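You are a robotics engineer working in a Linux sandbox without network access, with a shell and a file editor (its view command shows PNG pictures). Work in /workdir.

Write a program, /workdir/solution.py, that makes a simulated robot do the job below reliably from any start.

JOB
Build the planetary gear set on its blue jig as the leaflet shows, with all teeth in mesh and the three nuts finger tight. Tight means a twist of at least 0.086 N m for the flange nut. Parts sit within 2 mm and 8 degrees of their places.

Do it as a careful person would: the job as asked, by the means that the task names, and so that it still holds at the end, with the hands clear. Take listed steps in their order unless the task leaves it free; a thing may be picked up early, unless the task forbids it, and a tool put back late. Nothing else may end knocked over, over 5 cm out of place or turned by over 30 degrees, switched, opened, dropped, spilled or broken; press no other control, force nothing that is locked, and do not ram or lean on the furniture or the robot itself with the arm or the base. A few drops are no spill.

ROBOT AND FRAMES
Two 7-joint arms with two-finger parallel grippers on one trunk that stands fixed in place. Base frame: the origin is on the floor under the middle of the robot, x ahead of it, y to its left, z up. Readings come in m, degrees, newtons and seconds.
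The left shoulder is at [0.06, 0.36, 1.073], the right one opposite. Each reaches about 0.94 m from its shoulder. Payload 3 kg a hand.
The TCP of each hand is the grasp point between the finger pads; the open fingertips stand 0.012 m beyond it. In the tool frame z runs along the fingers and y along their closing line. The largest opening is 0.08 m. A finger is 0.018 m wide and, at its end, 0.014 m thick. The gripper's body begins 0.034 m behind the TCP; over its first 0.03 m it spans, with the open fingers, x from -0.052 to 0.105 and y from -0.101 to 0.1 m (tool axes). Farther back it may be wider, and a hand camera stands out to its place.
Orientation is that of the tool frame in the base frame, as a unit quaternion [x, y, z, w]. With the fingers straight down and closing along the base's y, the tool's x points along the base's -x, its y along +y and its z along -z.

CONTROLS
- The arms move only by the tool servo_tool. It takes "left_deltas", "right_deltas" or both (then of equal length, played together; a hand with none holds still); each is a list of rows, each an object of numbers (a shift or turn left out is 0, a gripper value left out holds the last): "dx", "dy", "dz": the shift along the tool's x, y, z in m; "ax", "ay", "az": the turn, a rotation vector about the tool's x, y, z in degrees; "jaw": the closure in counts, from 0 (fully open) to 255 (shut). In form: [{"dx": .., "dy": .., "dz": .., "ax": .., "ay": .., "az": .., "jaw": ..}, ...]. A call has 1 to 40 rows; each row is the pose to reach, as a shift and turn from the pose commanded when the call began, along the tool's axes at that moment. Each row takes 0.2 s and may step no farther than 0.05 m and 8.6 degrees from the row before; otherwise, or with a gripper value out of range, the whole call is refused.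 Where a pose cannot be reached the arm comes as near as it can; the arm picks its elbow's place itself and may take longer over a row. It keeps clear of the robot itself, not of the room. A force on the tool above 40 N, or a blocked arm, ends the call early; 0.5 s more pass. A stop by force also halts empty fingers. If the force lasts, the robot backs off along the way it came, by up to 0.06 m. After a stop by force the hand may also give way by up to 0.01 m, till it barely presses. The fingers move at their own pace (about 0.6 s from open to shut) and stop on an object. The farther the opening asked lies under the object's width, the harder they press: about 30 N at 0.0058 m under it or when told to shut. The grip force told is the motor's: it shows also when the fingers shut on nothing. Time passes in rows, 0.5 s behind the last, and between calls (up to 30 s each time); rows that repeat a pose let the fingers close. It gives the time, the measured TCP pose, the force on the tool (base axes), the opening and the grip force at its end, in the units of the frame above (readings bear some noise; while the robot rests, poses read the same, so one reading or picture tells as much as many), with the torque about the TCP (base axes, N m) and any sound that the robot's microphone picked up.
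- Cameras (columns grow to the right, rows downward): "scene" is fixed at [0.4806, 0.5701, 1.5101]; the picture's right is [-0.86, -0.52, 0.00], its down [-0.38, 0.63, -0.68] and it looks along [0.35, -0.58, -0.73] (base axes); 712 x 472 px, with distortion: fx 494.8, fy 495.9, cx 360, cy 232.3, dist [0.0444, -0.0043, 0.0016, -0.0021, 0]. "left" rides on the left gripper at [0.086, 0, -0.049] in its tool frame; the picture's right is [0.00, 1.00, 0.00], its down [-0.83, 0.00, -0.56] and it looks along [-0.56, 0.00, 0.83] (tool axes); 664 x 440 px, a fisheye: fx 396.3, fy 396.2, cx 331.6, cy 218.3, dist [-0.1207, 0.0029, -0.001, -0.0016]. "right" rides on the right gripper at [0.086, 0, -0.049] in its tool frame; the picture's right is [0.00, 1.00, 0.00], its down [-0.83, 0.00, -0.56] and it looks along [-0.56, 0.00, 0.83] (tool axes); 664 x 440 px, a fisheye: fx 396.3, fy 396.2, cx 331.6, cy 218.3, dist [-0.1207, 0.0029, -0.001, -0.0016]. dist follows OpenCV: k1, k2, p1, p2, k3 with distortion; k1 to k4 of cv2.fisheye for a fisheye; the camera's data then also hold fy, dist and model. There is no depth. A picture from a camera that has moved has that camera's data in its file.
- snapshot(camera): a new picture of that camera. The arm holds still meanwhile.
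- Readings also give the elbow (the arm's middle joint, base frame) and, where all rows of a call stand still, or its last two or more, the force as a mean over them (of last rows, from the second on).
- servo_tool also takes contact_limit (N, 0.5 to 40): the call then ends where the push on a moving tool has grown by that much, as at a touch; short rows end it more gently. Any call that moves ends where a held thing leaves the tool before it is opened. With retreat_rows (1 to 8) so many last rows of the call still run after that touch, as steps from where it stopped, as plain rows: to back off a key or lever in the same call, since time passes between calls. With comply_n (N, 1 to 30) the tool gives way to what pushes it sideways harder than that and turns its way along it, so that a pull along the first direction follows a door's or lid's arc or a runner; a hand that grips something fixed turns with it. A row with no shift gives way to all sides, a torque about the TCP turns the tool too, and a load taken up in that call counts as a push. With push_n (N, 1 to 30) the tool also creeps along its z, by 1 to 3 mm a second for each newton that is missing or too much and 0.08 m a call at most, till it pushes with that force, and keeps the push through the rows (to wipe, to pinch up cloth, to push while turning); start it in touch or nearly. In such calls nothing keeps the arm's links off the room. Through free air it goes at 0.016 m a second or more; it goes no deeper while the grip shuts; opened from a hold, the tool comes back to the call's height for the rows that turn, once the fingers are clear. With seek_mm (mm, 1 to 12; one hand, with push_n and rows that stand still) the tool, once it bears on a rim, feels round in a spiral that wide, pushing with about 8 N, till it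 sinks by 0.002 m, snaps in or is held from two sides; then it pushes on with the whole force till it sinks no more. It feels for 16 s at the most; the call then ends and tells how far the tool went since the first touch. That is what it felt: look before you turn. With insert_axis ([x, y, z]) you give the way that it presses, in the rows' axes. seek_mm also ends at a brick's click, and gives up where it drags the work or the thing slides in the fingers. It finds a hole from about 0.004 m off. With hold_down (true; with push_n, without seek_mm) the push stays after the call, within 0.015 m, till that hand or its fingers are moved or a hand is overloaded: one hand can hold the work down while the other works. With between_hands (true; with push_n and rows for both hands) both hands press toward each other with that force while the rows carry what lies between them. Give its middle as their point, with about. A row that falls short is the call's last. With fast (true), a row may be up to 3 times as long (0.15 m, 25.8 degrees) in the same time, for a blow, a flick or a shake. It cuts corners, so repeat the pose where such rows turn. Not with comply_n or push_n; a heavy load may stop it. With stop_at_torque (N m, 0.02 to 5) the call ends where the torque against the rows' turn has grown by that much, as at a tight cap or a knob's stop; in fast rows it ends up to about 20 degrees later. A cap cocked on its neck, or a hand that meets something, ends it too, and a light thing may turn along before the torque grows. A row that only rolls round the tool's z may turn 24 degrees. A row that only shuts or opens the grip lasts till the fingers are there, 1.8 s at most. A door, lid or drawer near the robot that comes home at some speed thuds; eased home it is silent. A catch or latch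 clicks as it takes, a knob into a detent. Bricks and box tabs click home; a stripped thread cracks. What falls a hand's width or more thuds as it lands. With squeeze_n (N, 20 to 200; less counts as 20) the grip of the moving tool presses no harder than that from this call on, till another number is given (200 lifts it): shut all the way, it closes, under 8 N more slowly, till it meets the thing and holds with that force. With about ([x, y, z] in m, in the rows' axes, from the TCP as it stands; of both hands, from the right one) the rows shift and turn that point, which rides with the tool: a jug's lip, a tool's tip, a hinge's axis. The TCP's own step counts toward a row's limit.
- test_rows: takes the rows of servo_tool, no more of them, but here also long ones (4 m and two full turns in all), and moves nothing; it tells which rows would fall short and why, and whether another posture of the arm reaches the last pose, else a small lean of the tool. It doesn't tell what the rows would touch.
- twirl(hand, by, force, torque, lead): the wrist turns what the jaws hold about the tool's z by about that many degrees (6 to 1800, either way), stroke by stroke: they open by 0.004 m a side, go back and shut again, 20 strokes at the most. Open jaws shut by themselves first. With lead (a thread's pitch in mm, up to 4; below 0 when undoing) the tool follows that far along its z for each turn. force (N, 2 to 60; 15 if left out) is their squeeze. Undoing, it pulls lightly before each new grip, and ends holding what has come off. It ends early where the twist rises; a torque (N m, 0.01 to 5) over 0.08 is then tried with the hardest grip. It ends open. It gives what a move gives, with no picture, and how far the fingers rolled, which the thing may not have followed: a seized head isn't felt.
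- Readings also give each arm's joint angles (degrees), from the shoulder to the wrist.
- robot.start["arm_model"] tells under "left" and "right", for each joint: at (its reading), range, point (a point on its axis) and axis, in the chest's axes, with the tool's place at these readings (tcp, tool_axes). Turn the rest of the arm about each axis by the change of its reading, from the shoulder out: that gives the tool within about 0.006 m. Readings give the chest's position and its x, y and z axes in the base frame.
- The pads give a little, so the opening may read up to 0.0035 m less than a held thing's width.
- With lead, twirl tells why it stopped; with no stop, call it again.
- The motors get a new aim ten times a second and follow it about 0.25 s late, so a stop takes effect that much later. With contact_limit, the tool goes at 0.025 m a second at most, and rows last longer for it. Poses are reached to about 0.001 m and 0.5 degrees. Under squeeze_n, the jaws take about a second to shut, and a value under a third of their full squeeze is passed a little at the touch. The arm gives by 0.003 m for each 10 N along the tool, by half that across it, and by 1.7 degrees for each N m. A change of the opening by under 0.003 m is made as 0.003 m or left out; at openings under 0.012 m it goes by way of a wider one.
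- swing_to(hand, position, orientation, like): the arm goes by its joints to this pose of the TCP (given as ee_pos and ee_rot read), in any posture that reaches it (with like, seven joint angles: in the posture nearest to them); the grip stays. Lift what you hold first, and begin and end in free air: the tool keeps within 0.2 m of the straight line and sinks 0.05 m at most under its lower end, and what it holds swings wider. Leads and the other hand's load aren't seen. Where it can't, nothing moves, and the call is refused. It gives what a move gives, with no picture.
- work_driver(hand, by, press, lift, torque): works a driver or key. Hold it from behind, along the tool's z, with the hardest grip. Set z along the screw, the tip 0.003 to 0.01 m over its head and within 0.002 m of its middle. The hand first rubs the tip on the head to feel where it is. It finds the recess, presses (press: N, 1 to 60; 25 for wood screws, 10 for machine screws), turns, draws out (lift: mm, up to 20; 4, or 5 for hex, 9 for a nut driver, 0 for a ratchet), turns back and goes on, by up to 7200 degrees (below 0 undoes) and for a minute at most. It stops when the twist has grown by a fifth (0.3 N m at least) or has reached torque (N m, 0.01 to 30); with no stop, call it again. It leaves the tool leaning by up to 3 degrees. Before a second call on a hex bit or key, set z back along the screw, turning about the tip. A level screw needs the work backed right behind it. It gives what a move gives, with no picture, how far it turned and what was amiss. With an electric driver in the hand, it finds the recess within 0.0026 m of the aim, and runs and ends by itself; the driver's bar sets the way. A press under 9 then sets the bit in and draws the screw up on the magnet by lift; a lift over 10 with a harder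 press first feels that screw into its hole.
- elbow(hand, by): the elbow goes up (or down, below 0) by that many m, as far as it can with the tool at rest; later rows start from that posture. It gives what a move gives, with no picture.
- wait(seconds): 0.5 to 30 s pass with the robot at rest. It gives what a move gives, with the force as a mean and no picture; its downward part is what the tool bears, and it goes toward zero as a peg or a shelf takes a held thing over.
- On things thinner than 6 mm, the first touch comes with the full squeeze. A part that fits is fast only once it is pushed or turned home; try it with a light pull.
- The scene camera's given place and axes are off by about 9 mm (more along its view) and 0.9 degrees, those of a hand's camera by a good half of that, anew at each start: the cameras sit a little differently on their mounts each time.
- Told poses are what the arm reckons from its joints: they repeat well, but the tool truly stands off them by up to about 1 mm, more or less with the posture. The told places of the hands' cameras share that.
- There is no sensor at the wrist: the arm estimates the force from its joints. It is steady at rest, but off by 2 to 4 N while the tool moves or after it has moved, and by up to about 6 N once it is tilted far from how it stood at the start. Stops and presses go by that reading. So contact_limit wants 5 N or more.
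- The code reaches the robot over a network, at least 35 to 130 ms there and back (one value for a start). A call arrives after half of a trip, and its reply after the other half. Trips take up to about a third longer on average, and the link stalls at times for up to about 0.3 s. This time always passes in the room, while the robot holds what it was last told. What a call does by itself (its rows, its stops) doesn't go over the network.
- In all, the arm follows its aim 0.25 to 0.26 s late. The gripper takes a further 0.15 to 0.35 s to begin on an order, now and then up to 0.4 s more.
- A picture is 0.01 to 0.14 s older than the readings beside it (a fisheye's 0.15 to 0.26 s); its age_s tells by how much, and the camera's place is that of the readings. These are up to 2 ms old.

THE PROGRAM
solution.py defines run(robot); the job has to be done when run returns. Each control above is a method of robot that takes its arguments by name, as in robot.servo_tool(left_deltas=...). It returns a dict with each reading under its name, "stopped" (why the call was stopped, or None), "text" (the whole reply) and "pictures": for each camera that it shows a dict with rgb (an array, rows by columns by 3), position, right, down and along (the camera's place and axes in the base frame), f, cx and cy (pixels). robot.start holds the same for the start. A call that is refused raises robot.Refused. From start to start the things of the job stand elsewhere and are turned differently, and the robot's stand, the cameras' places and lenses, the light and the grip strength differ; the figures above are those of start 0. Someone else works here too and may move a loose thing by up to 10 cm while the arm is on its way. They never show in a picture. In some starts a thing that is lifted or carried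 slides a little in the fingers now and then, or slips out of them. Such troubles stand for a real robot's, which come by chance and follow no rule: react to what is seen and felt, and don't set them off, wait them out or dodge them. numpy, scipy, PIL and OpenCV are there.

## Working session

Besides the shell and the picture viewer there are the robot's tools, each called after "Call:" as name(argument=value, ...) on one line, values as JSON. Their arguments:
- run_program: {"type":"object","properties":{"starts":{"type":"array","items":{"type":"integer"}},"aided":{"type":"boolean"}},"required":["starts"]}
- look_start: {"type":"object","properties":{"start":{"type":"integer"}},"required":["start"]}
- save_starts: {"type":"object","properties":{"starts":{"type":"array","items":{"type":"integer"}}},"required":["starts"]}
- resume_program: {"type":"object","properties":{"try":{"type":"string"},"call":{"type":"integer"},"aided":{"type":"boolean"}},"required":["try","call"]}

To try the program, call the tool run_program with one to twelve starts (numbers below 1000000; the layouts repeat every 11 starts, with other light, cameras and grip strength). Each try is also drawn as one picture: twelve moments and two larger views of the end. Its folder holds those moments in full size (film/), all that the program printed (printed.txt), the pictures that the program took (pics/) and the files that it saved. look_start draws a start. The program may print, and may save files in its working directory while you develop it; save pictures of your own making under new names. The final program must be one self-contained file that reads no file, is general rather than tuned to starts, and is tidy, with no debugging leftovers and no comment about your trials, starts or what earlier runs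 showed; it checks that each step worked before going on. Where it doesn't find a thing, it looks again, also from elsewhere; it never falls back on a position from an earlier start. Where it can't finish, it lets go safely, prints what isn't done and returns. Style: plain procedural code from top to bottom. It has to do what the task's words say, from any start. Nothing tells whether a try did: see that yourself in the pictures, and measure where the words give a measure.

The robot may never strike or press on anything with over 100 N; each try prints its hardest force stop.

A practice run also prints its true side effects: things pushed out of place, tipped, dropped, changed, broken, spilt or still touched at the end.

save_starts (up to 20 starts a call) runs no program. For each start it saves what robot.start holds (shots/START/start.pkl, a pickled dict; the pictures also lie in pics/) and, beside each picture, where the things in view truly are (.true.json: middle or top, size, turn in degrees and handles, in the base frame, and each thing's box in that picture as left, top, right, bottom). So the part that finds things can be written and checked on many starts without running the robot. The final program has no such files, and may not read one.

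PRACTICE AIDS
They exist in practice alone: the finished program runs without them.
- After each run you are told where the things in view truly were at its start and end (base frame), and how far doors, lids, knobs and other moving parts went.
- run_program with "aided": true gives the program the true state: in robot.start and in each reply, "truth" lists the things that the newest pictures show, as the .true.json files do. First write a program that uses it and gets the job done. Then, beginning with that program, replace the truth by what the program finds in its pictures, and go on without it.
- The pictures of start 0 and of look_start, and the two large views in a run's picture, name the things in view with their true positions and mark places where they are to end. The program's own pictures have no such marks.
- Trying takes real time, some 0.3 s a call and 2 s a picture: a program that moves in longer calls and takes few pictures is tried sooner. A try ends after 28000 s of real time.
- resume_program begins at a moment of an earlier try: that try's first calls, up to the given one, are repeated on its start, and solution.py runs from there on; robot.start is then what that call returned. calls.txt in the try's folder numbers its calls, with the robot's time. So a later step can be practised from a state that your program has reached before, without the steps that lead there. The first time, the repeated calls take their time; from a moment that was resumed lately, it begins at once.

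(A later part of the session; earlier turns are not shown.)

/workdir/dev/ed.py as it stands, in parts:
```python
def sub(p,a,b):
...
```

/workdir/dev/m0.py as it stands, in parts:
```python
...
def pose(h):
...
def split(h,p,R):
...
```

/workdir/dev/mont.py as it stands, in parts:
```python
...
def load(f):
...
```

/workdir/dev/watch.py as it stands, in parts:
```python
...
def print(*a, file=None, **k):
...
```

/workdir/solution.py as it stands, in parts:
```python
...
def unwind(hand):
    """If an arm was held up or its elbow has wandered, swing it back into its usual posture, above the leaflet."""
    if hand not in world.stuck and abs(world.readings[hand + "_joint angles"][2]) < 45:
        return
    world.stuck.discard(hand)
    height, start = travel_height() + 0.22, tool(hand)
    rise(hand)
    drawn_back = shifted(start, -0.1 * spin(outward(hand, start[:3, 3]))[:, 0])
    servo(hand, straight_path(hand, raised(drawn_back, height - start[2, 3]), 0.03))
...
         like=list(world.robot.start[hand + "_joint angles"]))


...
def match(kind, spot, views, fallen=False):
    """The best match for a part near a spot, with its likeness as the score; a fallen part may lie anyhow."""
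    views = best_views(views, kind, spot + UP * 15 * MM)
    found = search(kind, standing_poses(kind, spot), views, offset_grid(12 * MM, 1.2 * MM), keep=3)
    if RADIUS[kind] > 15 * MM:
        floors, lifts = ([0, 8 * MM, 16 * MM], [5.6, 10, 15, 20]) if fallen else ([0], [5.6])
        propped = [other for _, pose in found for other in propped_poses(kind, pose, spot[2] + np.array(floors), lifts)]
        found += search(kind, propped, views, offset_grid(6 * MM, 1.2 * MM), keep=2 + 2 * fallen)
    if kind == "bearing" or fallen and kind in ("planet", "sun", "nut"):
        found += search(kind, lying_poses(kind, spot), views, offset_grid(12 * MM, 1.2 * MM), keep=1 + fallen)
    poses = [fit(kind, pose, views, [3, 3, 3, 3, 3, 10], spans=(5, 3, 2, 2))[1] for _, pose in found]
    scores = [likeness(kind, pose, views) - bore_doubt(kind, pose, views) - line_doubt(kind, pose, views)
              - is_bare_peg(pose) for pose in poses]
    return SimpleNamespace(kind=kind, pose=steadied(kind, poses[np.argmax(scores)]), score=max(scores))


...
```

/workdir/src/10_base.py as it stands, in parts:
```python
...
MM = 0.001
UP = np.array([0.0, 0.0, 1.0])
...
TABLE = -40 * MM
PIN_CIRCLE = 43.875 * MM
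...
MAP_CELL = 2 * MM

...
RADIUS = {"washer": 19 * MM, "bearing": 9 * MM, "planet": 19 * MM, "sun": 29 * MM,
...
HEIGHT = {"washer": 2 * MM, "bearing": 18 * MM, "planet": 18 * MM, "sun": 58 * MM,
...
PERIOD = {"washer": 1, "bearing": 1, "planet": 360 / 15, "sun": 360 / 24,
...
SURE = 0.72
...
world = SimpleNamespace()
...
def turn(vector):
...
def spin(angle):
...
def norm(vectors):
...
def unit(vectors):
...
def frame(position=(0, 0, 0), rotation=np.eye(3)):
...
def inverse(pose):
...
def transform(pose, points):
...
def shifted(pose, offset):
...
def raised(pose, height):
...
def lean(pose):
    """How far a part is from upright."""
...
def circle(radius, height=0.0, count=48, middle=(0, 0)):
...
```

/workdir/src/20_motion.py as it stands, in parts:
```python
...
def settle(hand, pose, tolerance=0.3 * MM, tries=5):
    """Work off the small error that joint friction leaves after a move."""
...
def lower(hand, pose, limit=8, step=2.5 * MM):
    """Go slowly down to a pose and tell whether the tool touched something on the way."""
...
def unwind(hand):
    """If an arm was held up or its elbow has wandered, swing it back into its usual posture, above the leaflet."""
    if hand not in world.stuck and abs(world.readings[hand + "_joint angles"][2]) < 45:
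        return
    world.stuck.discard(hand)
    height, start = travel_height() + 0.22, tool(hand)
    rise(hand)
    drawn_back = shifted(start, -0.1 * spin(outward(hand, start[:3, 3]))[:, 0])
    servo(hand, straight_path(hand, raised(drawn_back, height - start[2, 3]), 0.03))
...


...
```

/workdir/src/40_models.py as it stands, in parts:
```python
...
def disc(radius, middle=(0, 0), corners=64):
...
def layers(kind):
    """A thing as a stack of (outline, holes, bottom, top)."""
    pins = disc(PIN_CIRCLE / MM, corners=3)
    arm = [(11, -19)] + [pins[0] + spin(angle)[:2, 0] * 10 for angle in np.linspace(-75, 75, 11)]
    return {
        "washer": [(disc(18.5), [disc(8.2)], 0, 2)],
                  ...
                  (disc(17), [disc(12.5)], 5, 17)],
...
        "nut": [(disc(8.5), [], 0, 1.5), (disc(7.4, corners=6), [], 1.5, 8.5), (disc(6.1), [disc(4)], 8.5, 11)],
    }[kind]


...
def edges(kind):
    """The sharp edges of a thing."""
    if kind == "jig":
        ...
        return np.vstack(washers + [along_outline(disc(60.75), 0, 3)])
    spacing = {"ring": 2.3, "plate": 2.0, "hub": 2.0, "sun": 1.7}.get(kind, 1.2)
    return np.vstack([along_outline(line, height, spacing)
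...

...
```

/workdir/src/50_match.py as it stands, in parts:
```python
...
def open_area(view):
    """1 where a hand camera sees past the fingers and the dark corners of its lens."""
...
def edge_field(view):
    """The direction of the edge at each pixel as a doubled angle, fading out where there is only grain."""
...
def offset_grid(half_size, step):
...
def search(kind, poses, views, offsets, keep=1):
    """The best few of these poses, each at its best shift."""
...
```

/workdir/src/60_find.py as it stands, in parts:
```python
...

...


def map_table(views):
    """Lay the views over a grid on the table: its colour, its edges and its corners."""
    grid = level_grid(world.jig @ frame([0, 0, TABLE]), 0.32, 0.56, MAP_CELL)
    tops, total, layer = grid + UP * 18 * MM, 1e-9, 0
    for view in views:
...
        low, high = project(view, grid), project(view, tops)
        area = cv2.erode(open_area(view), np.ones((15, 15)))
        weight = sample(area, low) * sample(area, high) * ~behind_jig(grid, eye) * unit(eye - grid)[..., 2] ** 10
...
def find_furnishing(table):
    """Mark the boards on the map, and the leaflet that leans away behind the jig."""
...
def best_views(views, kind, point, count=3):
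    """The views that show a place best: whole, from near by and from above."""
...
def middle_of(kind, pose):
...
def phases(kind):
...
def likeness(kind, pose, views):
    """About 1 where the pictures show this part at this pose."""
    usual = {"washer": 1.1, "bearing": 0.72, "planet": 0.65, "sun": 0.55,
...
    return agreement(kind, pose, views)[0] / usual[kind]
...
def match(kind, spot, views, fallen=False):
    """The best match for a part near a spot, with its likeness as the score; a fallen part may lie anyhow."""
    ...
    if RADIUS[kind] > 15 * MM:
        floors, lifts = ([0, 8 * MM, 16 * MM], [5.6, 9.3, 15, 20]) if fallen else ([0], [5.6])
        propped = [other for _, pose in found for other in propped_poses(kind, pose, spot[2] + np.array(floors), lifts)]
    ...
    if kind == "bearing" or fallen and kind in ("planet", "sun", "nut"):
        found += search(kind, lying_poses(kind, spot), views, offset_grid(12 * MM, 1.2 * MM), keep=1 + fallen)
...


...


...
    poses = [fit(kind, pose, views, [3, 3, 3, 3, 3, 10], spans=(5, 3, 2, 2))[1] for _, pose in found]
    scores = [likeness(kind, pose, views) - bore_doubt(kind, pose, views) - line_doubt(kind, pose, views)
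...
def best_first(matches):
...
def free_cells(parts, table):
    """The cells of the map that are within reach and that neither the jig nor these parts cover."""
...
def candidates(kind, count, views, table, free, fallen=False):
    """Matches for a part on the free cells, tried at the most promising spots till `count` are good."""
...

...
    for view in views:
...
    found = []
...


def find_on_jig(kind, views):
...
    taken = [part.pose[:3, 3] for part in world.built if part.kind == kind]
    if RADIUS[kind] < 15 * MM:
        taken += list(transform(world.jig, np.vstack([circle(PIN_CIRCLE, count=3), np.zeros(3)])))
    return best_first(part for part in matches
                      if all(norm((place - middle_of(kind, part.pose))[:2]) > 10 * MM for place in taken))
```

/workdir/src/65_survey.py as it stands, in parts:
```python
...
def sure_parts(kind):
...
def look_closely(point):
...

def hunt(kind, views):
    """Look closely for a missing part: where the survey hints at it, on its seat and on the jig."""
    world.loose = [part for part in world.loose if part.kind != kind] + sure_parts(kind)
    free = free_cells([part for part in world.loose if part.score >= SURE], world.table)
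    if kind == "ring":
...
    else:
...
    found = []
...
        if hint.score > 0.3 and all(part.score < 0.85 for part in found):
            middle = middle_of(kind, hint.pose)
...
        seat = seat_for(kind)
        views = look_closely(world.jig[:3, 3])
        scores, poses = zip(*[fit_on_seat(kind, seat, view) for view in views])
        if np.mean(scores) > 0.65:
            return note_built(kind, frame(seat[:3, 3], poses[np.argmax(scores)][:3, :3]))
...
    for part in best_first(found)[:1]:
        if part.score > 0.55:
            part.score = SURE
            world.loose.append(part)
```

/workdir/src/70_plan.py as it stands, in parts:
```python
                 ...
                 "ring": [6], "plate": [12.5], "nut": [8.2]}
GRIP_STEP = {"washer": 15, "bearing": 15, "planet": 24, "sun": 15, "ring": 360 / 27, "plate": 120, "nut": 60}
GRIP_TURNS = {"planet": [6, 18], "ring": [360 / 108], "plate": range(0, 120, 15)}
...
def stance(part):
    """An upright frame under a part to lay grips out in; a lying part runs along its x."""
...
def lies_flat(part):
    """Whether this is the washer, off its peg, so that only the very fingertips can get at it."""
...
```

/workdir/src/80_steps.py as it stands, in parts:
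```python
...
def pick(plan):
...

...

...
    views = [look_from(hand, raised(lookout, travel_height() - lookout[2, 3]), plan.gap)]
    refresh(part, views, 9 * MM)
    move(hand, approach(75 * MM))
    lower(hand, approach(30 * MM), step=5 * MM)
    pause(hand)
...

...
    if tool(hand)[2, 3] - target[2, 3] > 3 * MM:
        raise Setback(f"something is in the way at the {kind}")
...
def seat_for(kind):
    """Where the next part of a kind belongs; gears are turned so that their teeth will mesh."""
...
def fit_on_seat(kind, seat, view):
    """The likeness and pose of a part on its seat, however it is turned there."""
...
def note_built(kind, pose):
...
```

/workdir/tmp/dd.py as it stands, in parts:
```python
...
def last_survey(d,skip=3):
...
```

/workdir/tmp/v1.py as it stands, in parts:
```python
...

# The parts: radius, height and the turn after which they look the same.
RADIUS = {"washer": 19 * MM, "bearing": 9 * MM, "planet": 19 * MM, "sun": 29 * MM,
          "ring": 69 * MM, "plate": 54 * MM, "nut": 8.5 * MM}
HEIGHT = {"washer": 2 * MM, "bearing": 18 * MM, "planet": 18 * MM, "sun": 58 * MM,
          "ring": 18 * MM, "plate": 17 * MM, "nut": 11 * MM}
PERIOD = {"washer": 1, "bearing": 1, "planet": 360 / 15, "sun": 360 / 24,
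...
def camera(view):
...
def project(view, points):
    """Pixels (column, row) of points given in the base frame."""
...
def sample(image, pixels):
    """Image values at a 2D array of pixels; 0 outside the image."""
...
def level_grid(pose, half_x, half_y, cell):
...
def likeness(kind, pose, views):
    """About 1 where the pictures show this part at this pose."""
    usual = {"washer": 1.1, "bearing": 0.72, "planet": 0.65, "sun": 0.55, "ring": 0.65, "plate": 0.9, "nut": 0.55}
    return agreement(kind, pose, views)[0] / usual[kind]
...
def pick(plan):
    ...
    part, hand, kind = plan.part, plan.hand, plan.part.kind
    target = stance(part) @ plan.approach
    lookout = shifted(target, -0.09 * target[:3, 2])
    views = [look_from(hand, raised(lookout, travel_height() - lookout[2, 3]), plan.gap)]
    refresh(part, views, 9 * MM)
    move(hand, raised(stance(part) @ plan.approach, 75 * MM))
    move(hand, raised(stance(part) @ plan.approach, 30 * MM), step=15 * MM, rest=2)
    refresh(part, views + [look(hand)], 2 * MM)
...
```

```bash
cd /workdir; cat > tmp/e.py <<'E'
exec(open('dev/ed.py').read())
sub('src/20_motion.py','like=list(world.robot.start[hand + "_joint angles"])','like=[0, 0, 0, 125, 0, 55, 0]')
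b='src/10_base.py'
sub(b,'"plate": 54 * MM, "nut": 8.5 * MM}','"plate": 54 * MM, "hub": 17 * MM, "nut": 8.5 * MM}')
sub(b,'"plate": 17 * MM, "nut": 11 * MM}','"plate": 17 * MM, "hub": 17 * MM, "nut": 11 * MM}')
sub(b,'"plate": 120, "nut": 60}','"plate": 120, "hub": 1, "nut": 60}')
sub(b,'# The parts: radius','# The parts, and the hub of the plate: radius')
sub('src/40_models.py','''        "nut": [(disc(8.5)''','''        "hub": [(disc(17), [disc(12.5)], 5, 17)],
        "nut": [(disc(8.5)''')
sub('src/40_models.py','"plate": 2.0,','"plate": 2.0, "hub": 2.0,')
f='src/60_find.py'
sub(f,'''def map_table(views):
    """Lay the views over a grid on the table: its colour, its edges and its corners."""
    grid = level_grid(world.jig @ frame([0, 0, TABLE]), 0.32, 0.56, MAP_CELL)
    tops, total, layer = grid + UP * 18 * MM, 1e-9, 0
    for view in views:
        field, eye = edge_field(view), camera(view)[:3, 3]
        corners = cv2.GaussianBlur(norm(field), (0, 0), 5) - norm(cv2.GaussianBlur(field, (0, 0), 5))
''','''def corner_map(view):
    """High where edges of several directions lie close together, as they do along a row of teeth."""
    field = edge_field(view)
    return cv2.GaussianBlur(norm(field), (0, 0), 5) - norm(cv2.GaussianBlur(field, (0, 0), 5))


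def map_table(views):
    """Lay the views over a grid on the table: its colour, its edges and its corners."""
    grid = level_grid(world.jig @ frame([0, 0, TABLE]), 0.32, 0.56, MAP_CELL)
    tops, total, layer = grid + UP * 18 * MM, 1e-9, 0
    for view in views:
        corners, eye = corner_map(view), camera(view)[:3, 3]
''')
sub(f,'''    usual = {"washer": 1.1, "bearing": 0.72, "planet": 0.65, "sun": 0.55, "ring": 0.65, "plate": 0.9, "nut": 0.55}''',
'''    usual = {"washer": 1.1, "bearing": 0.72, "planet": 0.65, "sun": 0.55,
             "ring": 0.65, "plate": 0.9, "hub": 0.9, "nut": 0.55}''')
sub(f,'''keep=1 + fallen)
    poses = [fit''','''keep=1 + fallen)
    return best_fit(kind, found, views)


def match_roughly(kind, pose, views):
    """The best match for a part whose place and lean are roughly known."""
    views = best_views(views, kind, middle_of(kind, pose))
    top = frame(UP * HEIGHT[kind])
    poses = [pose @ top @ frame(rotation=turn(axis) @ spin(angle)) @ inverse(top)
             for axis in np.vstack([np.zeros(3), circle(4, count=6)]) for angle in phases(kind)]
    return best_fit(kind, search(kind, poses, views, offset_grid(3.6 * MM, 1.2 * MM), keep=3), views)


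def best_fit(kind, found, views):
    """The best of these search results, once each is pulled onto the pictures' edges."""
    poses = [fit''')
t=open(f).read(); a=t.index('def find_on_jig')
t=t[:a]+'''def find_ring(views, table):
    """Matches for the ring however it leans, where a circle of its size runs through the most corners."""
    cell = 2 * MAP_CELL
    points = np.stack([table.grid[::2, ::2] + UP * height for height in np.arange(10 * MM, 0.11, cell)], 2)
    rows, cue, total = points.reshape(len(points), -1, 3), 0, 1e-9
    for view in views:
        pixels = project(view, rows)
        weight = sample(open_area(view), pixels) * unit(camera(view)[:3, 3] - rows)[..., 2] ** 6
        cue, total = cue + weight * sample(np.minimum(corner_map(view), 0.3), pixels), total + weight
    cue = (cue / total).reshape(points.shape[:3]) * table.inside[::2, ::2, None]
    windows = np.lib.stride_tricks.sliding_window_view(np.pad(cue.astype(np.float32), 16), cue.shape)
    found = []
    for axis in np.vstack([circle(tilt, count=1 + tilt * 3 // 2) for tilt in range(0, 46, 4)]):
        steps = np.round(circle(61 * MM, count=40) @ turn(axis).T / cell).astype(int) + 16
        votes = sum(windows[tuple(step)] for step in steps)
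        top = frame(points.reshape(-1, 3)[votes.argmax()], world.jig[:3, :3] @ turn(axis))
        found.append(SimpleNamespace(score=votes.max(), pose=top @ frame(-UP * HEIGHT["ring"])))
    return best_first(match_roughly("ring", rough.pose, views) for rough in best_first(found)[:8])


def find_on_jig(kind, views):
    """Matches for a part that lies askew on the jig or leans against it."""
    spots = offset_grid(0.12, 24 * MM)
    spots = transform(world.jig, spots[norm(spots) < 0.07 + 0.8 * RADIUS[kind]])
    heights = {"plate": (-20, 0, 20), "nut": (0, 15)}.get(kind, [0])
    matches = best_first(match("hub" if kind == "plate" else kind, spot + UP * height * MM, views, fallen=True)
                         for spot in spots for height in heights)
    if kind == "plate":
        matches = [match_roughly(kind, hub.pose, views) for hub in matches[:8]]
    taken = [part.pose[:3, 3] for part in world.built if part.kind == kind]
    if RADIUS[kind] < 15 * MM:
        taken += list(transform(world.jig, np.vstack([circle(PIN_CIRCLE, count=3), np.zeros(3)])))
    return best_first(part for part in matches
                      if all(norm((place - middle_of(kind, part.pose))[:2]) > 10 * MM for place in taken))
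'''
open(f,'w').write(t)
sub(f,'[5.6, 10, 15, 20]','[5.6, 9.3, 15, 20]')
s='src/65_survey.py'
t=open(s).read(); a=t.index('def hunt')
t=t[:a]+'''def hunt(kind, views):
    """Look closely for a missing part: where the survey hints at it, on its seat and on the jig."""
    world.loose = [part for part in world.loose if part.kind != kind] + sure_parts(kind)
    free = free_cells([part for part in world.loose if part.score >= SURE], world.table)
    if kind == "ring":
        hints = find_ring(views, world.table)[:1]
    else:
        hints = candidates(kind, 1, views, world.table, free, fallen=True)[:3]
    found = []
    for hint in hints:
        if hint.score > 0.3 and all(part.score < 0.85 for part in found):
            middle = middle_of(kind, hint.pose)
            views = look_closely(middle)
            found += [match_roughly(kind, hint.pose, views),
                      match(kind, np.r_[middle[:2], world.jig[2, 3] + TABLE], views, fallen=True)]
    if all(part.score < 0.85 or norm((part.pose - world.jig)[:2, 3]) < 0.01 for part in found):
        seat = seat_for(kind)
        views = look_closely(world.jig[:3, 3])
        scores, poses = zip(*[fit_on_seat(kind, seat, view) for view in views])
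        if np.mean(scores) > 0.65:
            return note_built(kind, frame(seat[:3, 3], poses[np.argmax(scores)][:3, :3]))
        found += find_ring(views, world.table) if kind == "ring" else find_on_jig(kind, views)
    for part in best_first(found)[:1]:
        if part.score > 0.55:
            part.score = SURE
            world.loose.append(part)
'''
open(s,'w').write(t)
s='src/80_steps.py'
sub(s,'''    target = stance(part) @ plan.approach
    lookout = shifted(target, -0.09 * target[:3, 2])
''','''
    def approach(height):
        return stance(part) @ raised(plan.approach, height)

    world.failed.append(approach(0))
    lookout = shifted(approach(0), -0.09 * approach(0)[:3, 2])
''')
sub(s,'raised(stance(part) @ plan.approach, 75 * MM)','approach(75 * MM)')
sub(s,'raised(stance(part) @ plan.approach, 30 * MM)','approach(30 * MM)')
sub(s,'''    target = stance(part) @ plan.approach
    settle(hand, raised(target, 24 * MM))
    lower(hand, raised(target, -3 * MM * lies_flat(part) - 1.2 * MM * (kind == "ring")))
    world.failed.append(target)
''','''    target = approach(0)
    settle(hand, approach(24 * MM))
    lower(hand, approach(-3 * MM * lies_flat(part) - 1.2 * MM * (kind == "ring")))
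''')
E
python3 tmp/e.py; cat > tmp/r.py <<'E'
import sys; __name__='x'; exec(open('tmp/dd.py').read())
ARG=sys.argv[1]; V=last_survey('runs/'+ARG.split('@')[0])[:18]; T=map_table(V); find_furnishing(T); t0=time.time(); R=find_ring(V,T)
print(ARG,'%.0fs'%(time.time()-t0),[('%.2f'%p.score,(middle_of('ring',p.pose)*1000).round(),round(lean(p.pose))) for p in R[:2]],['%.2f'%p.score for p in R[2:]])
E
n=$(python3 -c "
import pickle;m=pickle.load(open('runs/027_start40/views.pkl','rb'));print([x['call'] for x in m if x['call']>843][17])"); (python3 tmp/r.py 027_start40@$n & python3 tmp/r.py 021_start35@481; wait)
```

```text
021_start35@481 19s [('1.13', array([725., 311., 771.]), 12), ('1.13', array([725., 311., 771.]), 12)] ['1.13', '1.13', '1.13', '1.13', '1.13', '0.79']
027_start40@880 24s [('1.04', array([669.,  51., 779.]), 27), ('1.04', array([669.,  51., 779.]), 27)] ['1.04', '1.04', '1.04', '1.04', '1.03', '1.03']
```

```bash
cd /workdir && wc -l src/*.py && ls dev runs
```

```text
  138 src/10_base.py
  214 src/20_motion.py
  108 src/30_camera.py
   83 src/40_models.py
  157 src/50_match.py
   46 src/55_calib.py
  245 src/60_find.py
   99 src/65_survey.py
  210 src/70_plan.py
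  278 src/80_steps.py
   58 src/90_main.py
 1636 total
dev:
base0.py
build.sh
cam.py
collect.py
data.py
drop.py
e1.py
e2.py
e3.py
e4.py
ed.py
hook.py
lg.sh
m0.py
mont.py
notight.py
par.sh
sum.py
tr.sh
watch.py

runs:
002_start0
003_start0
004_start0
005_start0
006_start0
007_start11
007_start12
007_start13
007_start14
007_start15
007_start16
007_start17
007_start18
007_start19
007_start20
007_start21
008_start18
008_start19
009_start18
010_start19
011_start18
012_start18
013_start18
014_start18
015_start18
016_start18
017_start22
017_start23
018_start23
019_start23
020_start24
020_start25
020_start26
020_start27
020_start28
020_start29
020_start30
020_start31
020_start32
020_start33
021_start25
021_start28
021_start29
021_start32
021_start33
021_start34
021_start35
021_start37
022_start29
023_start38
023_start39
023_start40
023_start41
023_start42
023_start43
024_start28
025_start40
026_start28
027_start40
```

```bash
cd /workdir && cat src/10_base.py src/20_motion.py src/30_camera.py
```

```text
"""Build the planetary gear set on its jig, in the order of the leaflet.

Lengths are in metres and angles in degrees. Poses are 4 x 4 matrices in the base
frame. A part's frame lies in the middle of its underside, with z along its axis.
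The jig's frame lies in the middle of the plane that the gears rest on.
"""
from functools import lru_cache
from types import SimpleNamespace

import cv2
import numpy as np
from scipy import ndimage
from scipy.optimize import differential_evolution, least_squares
from scipy.spatial import cKDTree
from scipy.spatial.transform import Rotation

MM = 0.001
UP = np.array([0.0, 0.0, 1.0])
HANDS = ("left", "right")
SIDE = {"left": 1, "right": -1}
SHOULDER = {hand: np.array([0.06, 0.36 * SIDE[hand], 1.073]) for hand in HANDS}
PARKING = {hand: np.array([0.45, 0.44 * SIDE[hand], 0]) for hand in HANDS}
FULL_GAP = 0.08
FINGERTIP = 12.3 * MM
CAMERA_PLACE = np.array([0.086, 0.0, -0.049])

# The jig; heights count from the plane that the gears rest on.
TABLE = -40 * MM
PIN_CIRCLE = 43.875 * MM
PIN_TOP = 37 * MM
PIN_SHOULDER = 18.5 * MM
POST_TOP = 13 * MM
BOARD_THICKNESS = 8 * MM
MAP_CELL = 2 * MM

# The parts, and the hub of the plate: radius, height and the turn after which they look the same.
RADIUS = {"washer": 19 * MM, "bearing": 9 * MM, "planet": 19 * MM, "sun": 29 * MM,
          "ring": 69 * MM, "plate": 54 * MM, "hub": 17 * MM, "nut": 8.5 * MM}
HEIGHT = {"washer": 2 * MM, "bearing": 18 * MM, "planet": 18 * MM, "sun": 58 * MM,
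          "ring": 18 * MM, "plate": 17 * MM, "hub": 17 * MM, "nut": 11 * MM}
PERIOD = {"washer": 1, "bearing": 1, "planet": 360 / 15, "sun": 360 / 24,
          "ring": 360 / 54, "plate": 120, "hub": 1, "nut": 60}
SURE = 0.72
REVERSIBLE = ("washer", "bearing", "planet", "ring")
ORDER = ["washer"] + ["bearing"] * 3 + ["planet"] * 3 + ["sun", "ring", "plate"] + ["nut"] * 3

world = SimpleNamespace()


class Setback(Exception):
    """A step did not work out."""


# ---------------------------------------------------------------- geometry

def turn(vector):
    return Rotation.from_rotvec(vector, degrees=True).as_matrix()


def turn_vector(rotation):
    return Rotation.from_matrix(rotation).as_rotvec(degrees=True)


def spin(angle):
    return turn([0, 0, angle])


def heading(vector):
    return np.degrees(np.arctan2(vector[..., 1], vector[..., 0]))


def wrap(angle, period=360):
    return (angle + period / 2) % period - period / 2


def norm(vectors):
    return np.linalg.norm(vectors, axis=-1)


def unit(vectors):
    return vectors / (norm(vectors)[..., None] + 1e-12)


def swing(start, end):
    """The shortest turn from one direction to another, as a rotation vector."""
    axis = np.cross(start, end)
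    return unit(axis) * np.degrees(np.arctan2(norm(axis), np.sum(start * end, -1)))[..., None]


def frame(position=(0, 0, 0), rotation=np.eye(3)):
    pose = np.eye(4)
    pose[:3, :3], pose[:3, 3] = rotation, position
    return pose


def inverse(pose):
    return np.linalg.inv(pose)


def transform(pose, points):
    return np.asarray(points) @ pose[:3, :3].T + pose[:3, 3]


def shifted(pose, offset):
    return frame(offset) @ pose


def raised(pose, height):
    return shifted(pose, UP * height)


def nudged(pose, step):
    """The pose after a shift (mm) and a turn, both along its own axes."""
    return pose @ frame(np.asarray(step[:3]) * MM, turn(step[3:]))


def difference(pose, other):
    """The shift (mm) and the turn that nudge one pose onto another."""
    delta = inverse(pose) @ other
    return np.r_[delta[:3, 3] / MM, turn_vector(delta[:3, :3])]


def lean(pose):
    """How far a part is from upright."""
    return norm(swing(UP, pose[:3, 2]))


def pointing_down(yaw, tilt=0.0):
    """A tool orientation: fingers down, then tilted about their closing line."""
    return spin(yaw) @ turn([0, tilt + 180, 0])


def circle(radius, height=0.0, count=48, middle=(0, 0)):
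    angles = np.linspace(0, 2 * np.pi, count, endpoint=False)
    return np.c_[middle[0] + radius * np.cos(angles), middle[1] + radius * np.sin(angles),
                 np.full(count, height)]


# ---------------------------------------------------------------- moving

def call(control, **arguments):
    """Use a control of the robot and keep its readings."""
    try:
        reply = getattr(world.robot, control)(**arguments)
    except world.robot.Refused as refusal:
        raise Setback(f"{control} was refused: {refusal}")
    world.readings.update(reply)
    held = world.held
    if held and finger_gap(held.hand) < 0.6 * held.gap:
        world.held = None
        raise Setback(f"the {held.part.kind} slipped out of the fingers")
    return reply


def tool(hand):
    rotation = Rotation.from_quat(world.readings[hand + "_ee_rot"]).as_matrix()
    return frame(world.readings[hand + "_ee_pos"], rotation)


def finger_gap(hand):
    return world.readings[hand + "_finger_gap"]


def jaw_counts(gap):
    return float(np.clip(255 * (1 - gap / FULL_GAP), 0, 255))


def outward(hand, point):
    """The heading from an arm's shoulder to a point."""
    return heading(point - SHOULDER[hand])


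def nearer_hand(point):
    return min(HANDS, key=lambda hand: norm(point - SHOULDER[hand]))


def other_hand(hand):
    return HANDS[1 - HANDS.index(hand)]


def wrist_roll(hand, poses):
    """Split tool orientations into the roll from the wrist's mid range and a lean."""
    leaning = swing(-UP, poses[..., :3, 2])
    level = turn(-leaning) @ poses[..., :3, :3]
    middle = outward(hand, poses[..., :3, 3]) - 45 * SIDE[hand]
    return wrap(heading(-level[..., 0]) - middle), leaning


def spare_reach(hand, poses):
    """How much farther the arm could stretch at these tool poses; below 0 it can't get there."""
    upper_arm, forearm, wrist_offset, hand_length = 0.3266, 0.3928, 0.088, 0.207
    axis = poses[..., :3, 2]
    flange = poses[..., :3, 3] - hand_length * axis - SHOULDER[hand]
    across = flange - np.sum(flange * axis, -1)[..., None] * axis
    wrist = flange - wrist_offset * unit(across)
    length = norm(wrist)
    corner = np.arccos(np.clip((forearm ** 2 + length ** 2 - upper_arm ** 2) / (2 * forearm * length), -1, 1))
    forearm_slope = np.degrees(corner - np.arcsin(wrist[..., 2] / length)) + 12
    tilt = np.degrees(np.arctan2(np.sum(axis[..., :2] * unit(wrist[..., :2]), -1), -axis[..., 2]))
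    within_limits = (90 - forearm_slope - tilt > -26) & (abs(wrist_roll(hand, poses)[0]) < 158)
    clear_of_other_arm = norm((flange + SHOULDER[hand] - PARKING[other_hand(hand)])[..., :2]) > 0.3
    return np.where(within_limits & clear_of_other_arm & (length > 0.3), 0.714 - length, -1.0)


def servo(hand, poses, gap=None, **options):
    """Play tool poses as the rows of one call."""
    rows = []
    for pose in poses:
        values = difference(tool(hand), pose) * [MM, MM, MM, 1, 1, 1]
        rows.append(dict(zip(("dx", "dy", "dz", "ax", "ay", "az"), values.tolist())))
        if gap is not None:
            rows[-1]["jaw"] = jaw_counts(gap)
    return call("servo_tool", **{hand + "_deltas": rows}, **options)


def roll_tool(hand, angle):
    """Turn the tool about its own axis; above 0 is clockwise from behind."""
    angles = np.linspace(0, angle, int(abs(angle) / 21) + 2)[1:]
    call("servo_tool", **{hand + "_deltas": [{"az": value} for value in angles.tolist()]})


def straight_path(hand, end, step):
    """Poses along a straight line, with the wrist rolling the way its joint allows.

    The ring hangs heavily to one side of the grip, so it is carried at half the pace.
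    """
    start = tool(hand)
    (roll0, lean0), (roll1, lean1) = wrist_roll(hand, start), wrist_roll(hand, end)
    joint_roll = SIDE[hand] * (world.readings[hand + "_joint angles"][6] + 45)
    roll0 = joint_roll + wrap(roll0 - joint_roll)
    yaw0 = roll0 + outward(hand, start[:3, 3]) - 45 * SIDE[hand]
    yaw1 = roll1 + outward(hand, end[:3, 3]) - 45 * SIDE[hand]
    way = end[:3, 3] - start[:3, 3]
    pace = 0.5 if world.held and world.held.part.kind == "ring" and step > 5 * MM else 1
    count = int(np.ceil(max(norm(way) / step, np.hypot(yaw1 - yaw0, norm(lean1 - lean0)) / 7, 1) / pace))
    return [frame(start[:3, 3] + way * t,
                  turn(lean0 + (lean1 - lean0) * t) @ pointing_down(yaw0 + (yaw1 - yaw0) * t))
            for t in np.arange(1, count + 1) / count]


def arrived(hand, pose):
    error = difference(pose, tool(hand))
    return norm(error[:3]) < 8 and norm(error[3:]) < 4


def move(hand, pose, gap=None, step=0.04, rest=0):
    """Go straight to a pose through free air, then stand still for `rest` rows."""
    path = straight_path(hand, pose, step)
    for first in range(0, len(path), 22):
        rows = path[first:first + 22] + [pose] * rest * (first + 22 >= len(path))
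        stopped = servo(hand, rows, gap)["stopped"]
        if not stopped and not arrived(hand, rows[-1]):
            stopped = servo(hand, straight_path(hand, rows[-1], step)[:40])["stopped"]
        if not arrived(hand, rows[-1]):
            world.stuck.add(hand)
            raise Setback(f"the {hand} hand was held up: {stopped or 'out of reach'}")


def settle(hand, pose, tolerance=0.3 * MM, tries=5):
    """Work off the small error that joint friction leaves after a move."""
    for _ in range(tries):
        now = tool(hand)
        offset = pose[:3, 3] - now[:3, 3]
        twist = turn_vector(pose[:3, :3] @ now[:3, :3].T)
        if norm(offset * [1, 1, 0.5]) < tolerance and norm(twist) < 0.6:
            return
        aim = frame(now[:3, 3] + 0.7 * offset, turn(0.7 * twist) @ now[:3, :3])
        if arrived(hand, pose):
            servo(hand, [aim] * 2)
        elif lower(hand, pose) and not arrived(hand, pose):
            raise Setback(f"something is in the {hand} hand's way")


def feel(hand, offset, limit=6, step=1.0 * MM):
    """Shift the tool slowly and tell whether it touched something on the way."""
    count = int(np.clip(np.ceil(norm(offset) / step), 1, 38))
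    start = tool(hand)
    rows = [shifted(start, offset * (index + 1) / count) for index in range(count)]
    return bool(servo(hand, rows, contact_limit=limit)["stopped"])


def lower(hand, pose, limit=8, step=2.5 * MM):
    """Go slowly down to a pose and tell whether the tool touched something on the way."""
    return bool(servo(hand, straight_path(hand, pose, step)[:40], contact_limit=limit)["stopped"])


def set_gap(hand, gap):
    servo(hand, [tool(hand)] * 2, gap)


def pause(hand):
    """Stand still until the hand camera's picture has caught up."""
    servo(hand, [tool(hand)])


def travel_height():
    return world.jig[2, 3] + 0.11


def rise(hand):
    """Go straight up, slowly at first, until the hand is above everything on the table."""
    start = tool(hand)
    missing = travel_height() - start[2, 3]
    if missing > 50 * MM:
        move(hand, raised(start, 21 * MM), step=7 * MM)
    if missing > 5 * MM:
        move(hand, raised(start, missing), step=25 * MM)


def cross(hand, pose, gap=None, rest=0):
    """Go through the air over the table, round the front of the leaflet."""
    corners = []
    for end in (tool(hand), pose):
        beyond = transform(inverse(world.jig), end[:3, 3])[0] - 0.08
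        if beyond > 0.04:
            corners.append(shifted(end, -beyond * world.jig[:3, 0]))
    if norm((pose - tool(hand))[:2, 3]) > 0.03:
        for corner in corners:
            move(hand, corner, gap)
    move(hand, pose, gap, rest=rest)


def park(hand):
    """Take an arm back to its own side."""
    pose = frame(PARKING[hand] + UP * (travel_height() + 0.12), pointing_down(0))
    if norm(tool(hand)[:3, 3] - pose[:3, 3]) > 0.02:
        rise(hand)
        cross(hand, pose)


def unwind(hand):
    """If an arm was held up or its elbow has wandered, swing it back into its usual posture, above the leaflet."""
    if hand not in world.stuck and abs(world.readings[hand + "_joint angles"][2]) < 45:
        return
    world.stuck.discard(hand)
    height, start = travel_height() + 0.22, tool(hand)
    rise(hand)
    drawn_back = shifted(start, -0.1 * spin(outward(hand, start[:3, 3]))[:, 0])
    servo(hand, straight_path(hand, raised(drawn_back, height - start[2, 3]), 0.03))
    call("swing_to", hand=hand, position=(PARKING[hand] + [0.05, 0, height]).tolist(), orientation=[0, 1, 0, 0],
         like=[0, 0, 0, 125, 0, 55, 0])


def travel(hand, pose, gap=None, rest=2):
    """Go to a pose over the top of the things on the table, with the other arm out of the way."""
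    park(other_hand(hand))
    rise(hand)
    if pose[2, 3] < travel_height() - 5 * MM:
        cross(hand, raised(pose, travel_height() - pose[2, 3]), gap)
    cross(hand, pose, gap, rest)


# ---------------------------------------------------------------- pictures

def make_view(name, picture):
    """A picture with its camera's data and, for a hand camera, the state of that hand."""
    left, _, right = np.linalg.svd(np.c_[picture["right"], picture["down"], picture["along"]])
    rgb = picture["rgb"].astype(np.float32)
    view = SimpleNamespace(name=name, lens=picture, told=frame(picture["position"], left @ right),
                           colour=cv2.GaussianBlur(rgb, (0, 0), 1.0), tool=None, gap=None,
                           blockers=[(part.kind, part.pose) for part in world.built])
    if name in HANDS:
        view.tool, view.gap = tool(name), finger_gap(name)
        view.told[:3, 3] = transform(view.tool, CAMERA_PLACE)
    return view


def look(name):
    return make_view(name, call("snapshot", camera=name)["pictures"][name])


def camera(view):
    return view.told @ world.mount[view.name]


def project(view, points):
    """Pixels (column, row) of points given in the base frame."""
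    local = transform(inverse(camera(view)), points)
    x, y, z = local[..., 0], local[..., 1], local[..., 2]
    lens, k = view.lens, view.lens["dist"]
    if lens["model"] == "fisheye":
        radius = np.hypot(x, y) + 1e-12
        angle = np.minimum(np.arctan2(radius, z), 1.45)
        square = angle ** 2
        scale = angle * (1 + square * (k[0] + square * (k[1] + square * (k[2] + square * k[3])))) / radius
        u, v = x * scale, y * scale
    else:
        x, y = np.clip([x, y] / np.maximum(z, 1e-3), -1.5, 1.5)
        square = x ** 2 + y ** 2
        scale = 1 + square * (k[0] + square * (k[1] + square * k[4]))
        u = x * scale + 2 * k[2] * x * y + k[3] * (square + 2 * x * x)
        v = y * scale + 2 * k[3] * x * y + k[2] * (square + 2 * y * y)
    return np.stack([lens["cx"] + lens["f"] * u, lens["cy"] + lens["fy"] * v], -1)


def sample(image, pixels):
    """Image values at a 2D array of pixels; 0 outside the image."""
    return cv2.remap(image, pixels.astype(np.float32), None, cv2.INTER_LINEAR)


def warmth(colour):
    """Above 0 for bronze, below 0 for blue."""
    return (colour[..., 0] - colour[..., 2]) / (colour.sum(-1) + 30)


def level_grid(pose, half_x, half_y, cell):
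    x, y = np.meshgrid(np.arange(-half_x, half_x + cell / 2, cell),
                       np.arange(-half_y, half_y + cell / 2, cell), indexing="ij")
    return transform(pose, np.stack([x, y, np.zeros_like(x)], -1))


def ring_mean(image, inner, outer, cell):
    """The mean of an image over a ring round each of its cells."""
    count = int(outer / cell)
    radius = np.hypot(*np.mgrid[-count:count + 1, -count:count + 1]) * cell
    kernel = ((radius >= inner) & (radius <= outer)).astype(np.float32)
    return cv2.filter2D(image.astype(np.float32), -1, kernel / kernel.sum(), borderType=cv2.BORDER_CONSTANT)


def viewpoint(hand, target, height, roll=0.0, slant=34.0):
    """A tool pose, `height` over a target, whose camera sees the target at `slant` from the vertical.

    With no roll the camera looks away from the shoulder. Out of reach, the pose is drawn back.
    """
    yaw = outward(hand, target) + roll
    ahead = CAMERA_PLACE[0] - (height - CAMERA_PLACE[2]) * np.tan(np.radians(slant))
    pose = frame(target + UP * height + spin(yaw)[:, 0] * ahead, pointing_down(yaw))
    for _ in range(60):
        if spare_reach(hand, pose) > 4 * MM or norm((pose[:3, 3] - SHOULDER[hand])[:2]) < 0.6:
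            break
        pose = shifted(pose, -5 * MM * spin(yaw - roll)[:, 0])
    return pose


def spot_jig(views, around, half_size, heights, cell):
    """The middle of the likeliest blue ring with a dark inside, and how well it matches."""
    best = (-1.0, None)
    for height in heights:
        grid = level_grid(frame([around[0], around[1], height]), half_size, half_size, cell)
        score = 0
        for view in views:
            colour = sample(view.colour, project(view, grid))
            blue = warmth(colour) < -0.08
            score = score + ring_mean(blue, 0.061, 0.072, cell) - ring_mean(blue, 0, 0.056, cell)
            score = score - ring_mean(blue, 0.13, 0.14, cell)
        index = np.unravel_index(score.argmax(), score.shape)
        best = max(best, (score[index], grid[index]), key=lambda entry: entry[0])
    return best


def pin_heading(views, middle):
    """The heading of one of the pins, from the bronze washers round their feet."""
    score = np.zeros(120)
    rings = middle + circle(PIN_CIRCLE, count=360)[:, None] + circle(9.5 * MM, count=16)
    for view in views:
        bronze = warmth(sample(view.colour, project(view, rings))) > 0.18
        score += bronze.mean(1).reshape(3, 120).sum(0)
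    return float(ndimage.gaussian_filter1d(score, 4, mode="wrap").argmax())
```

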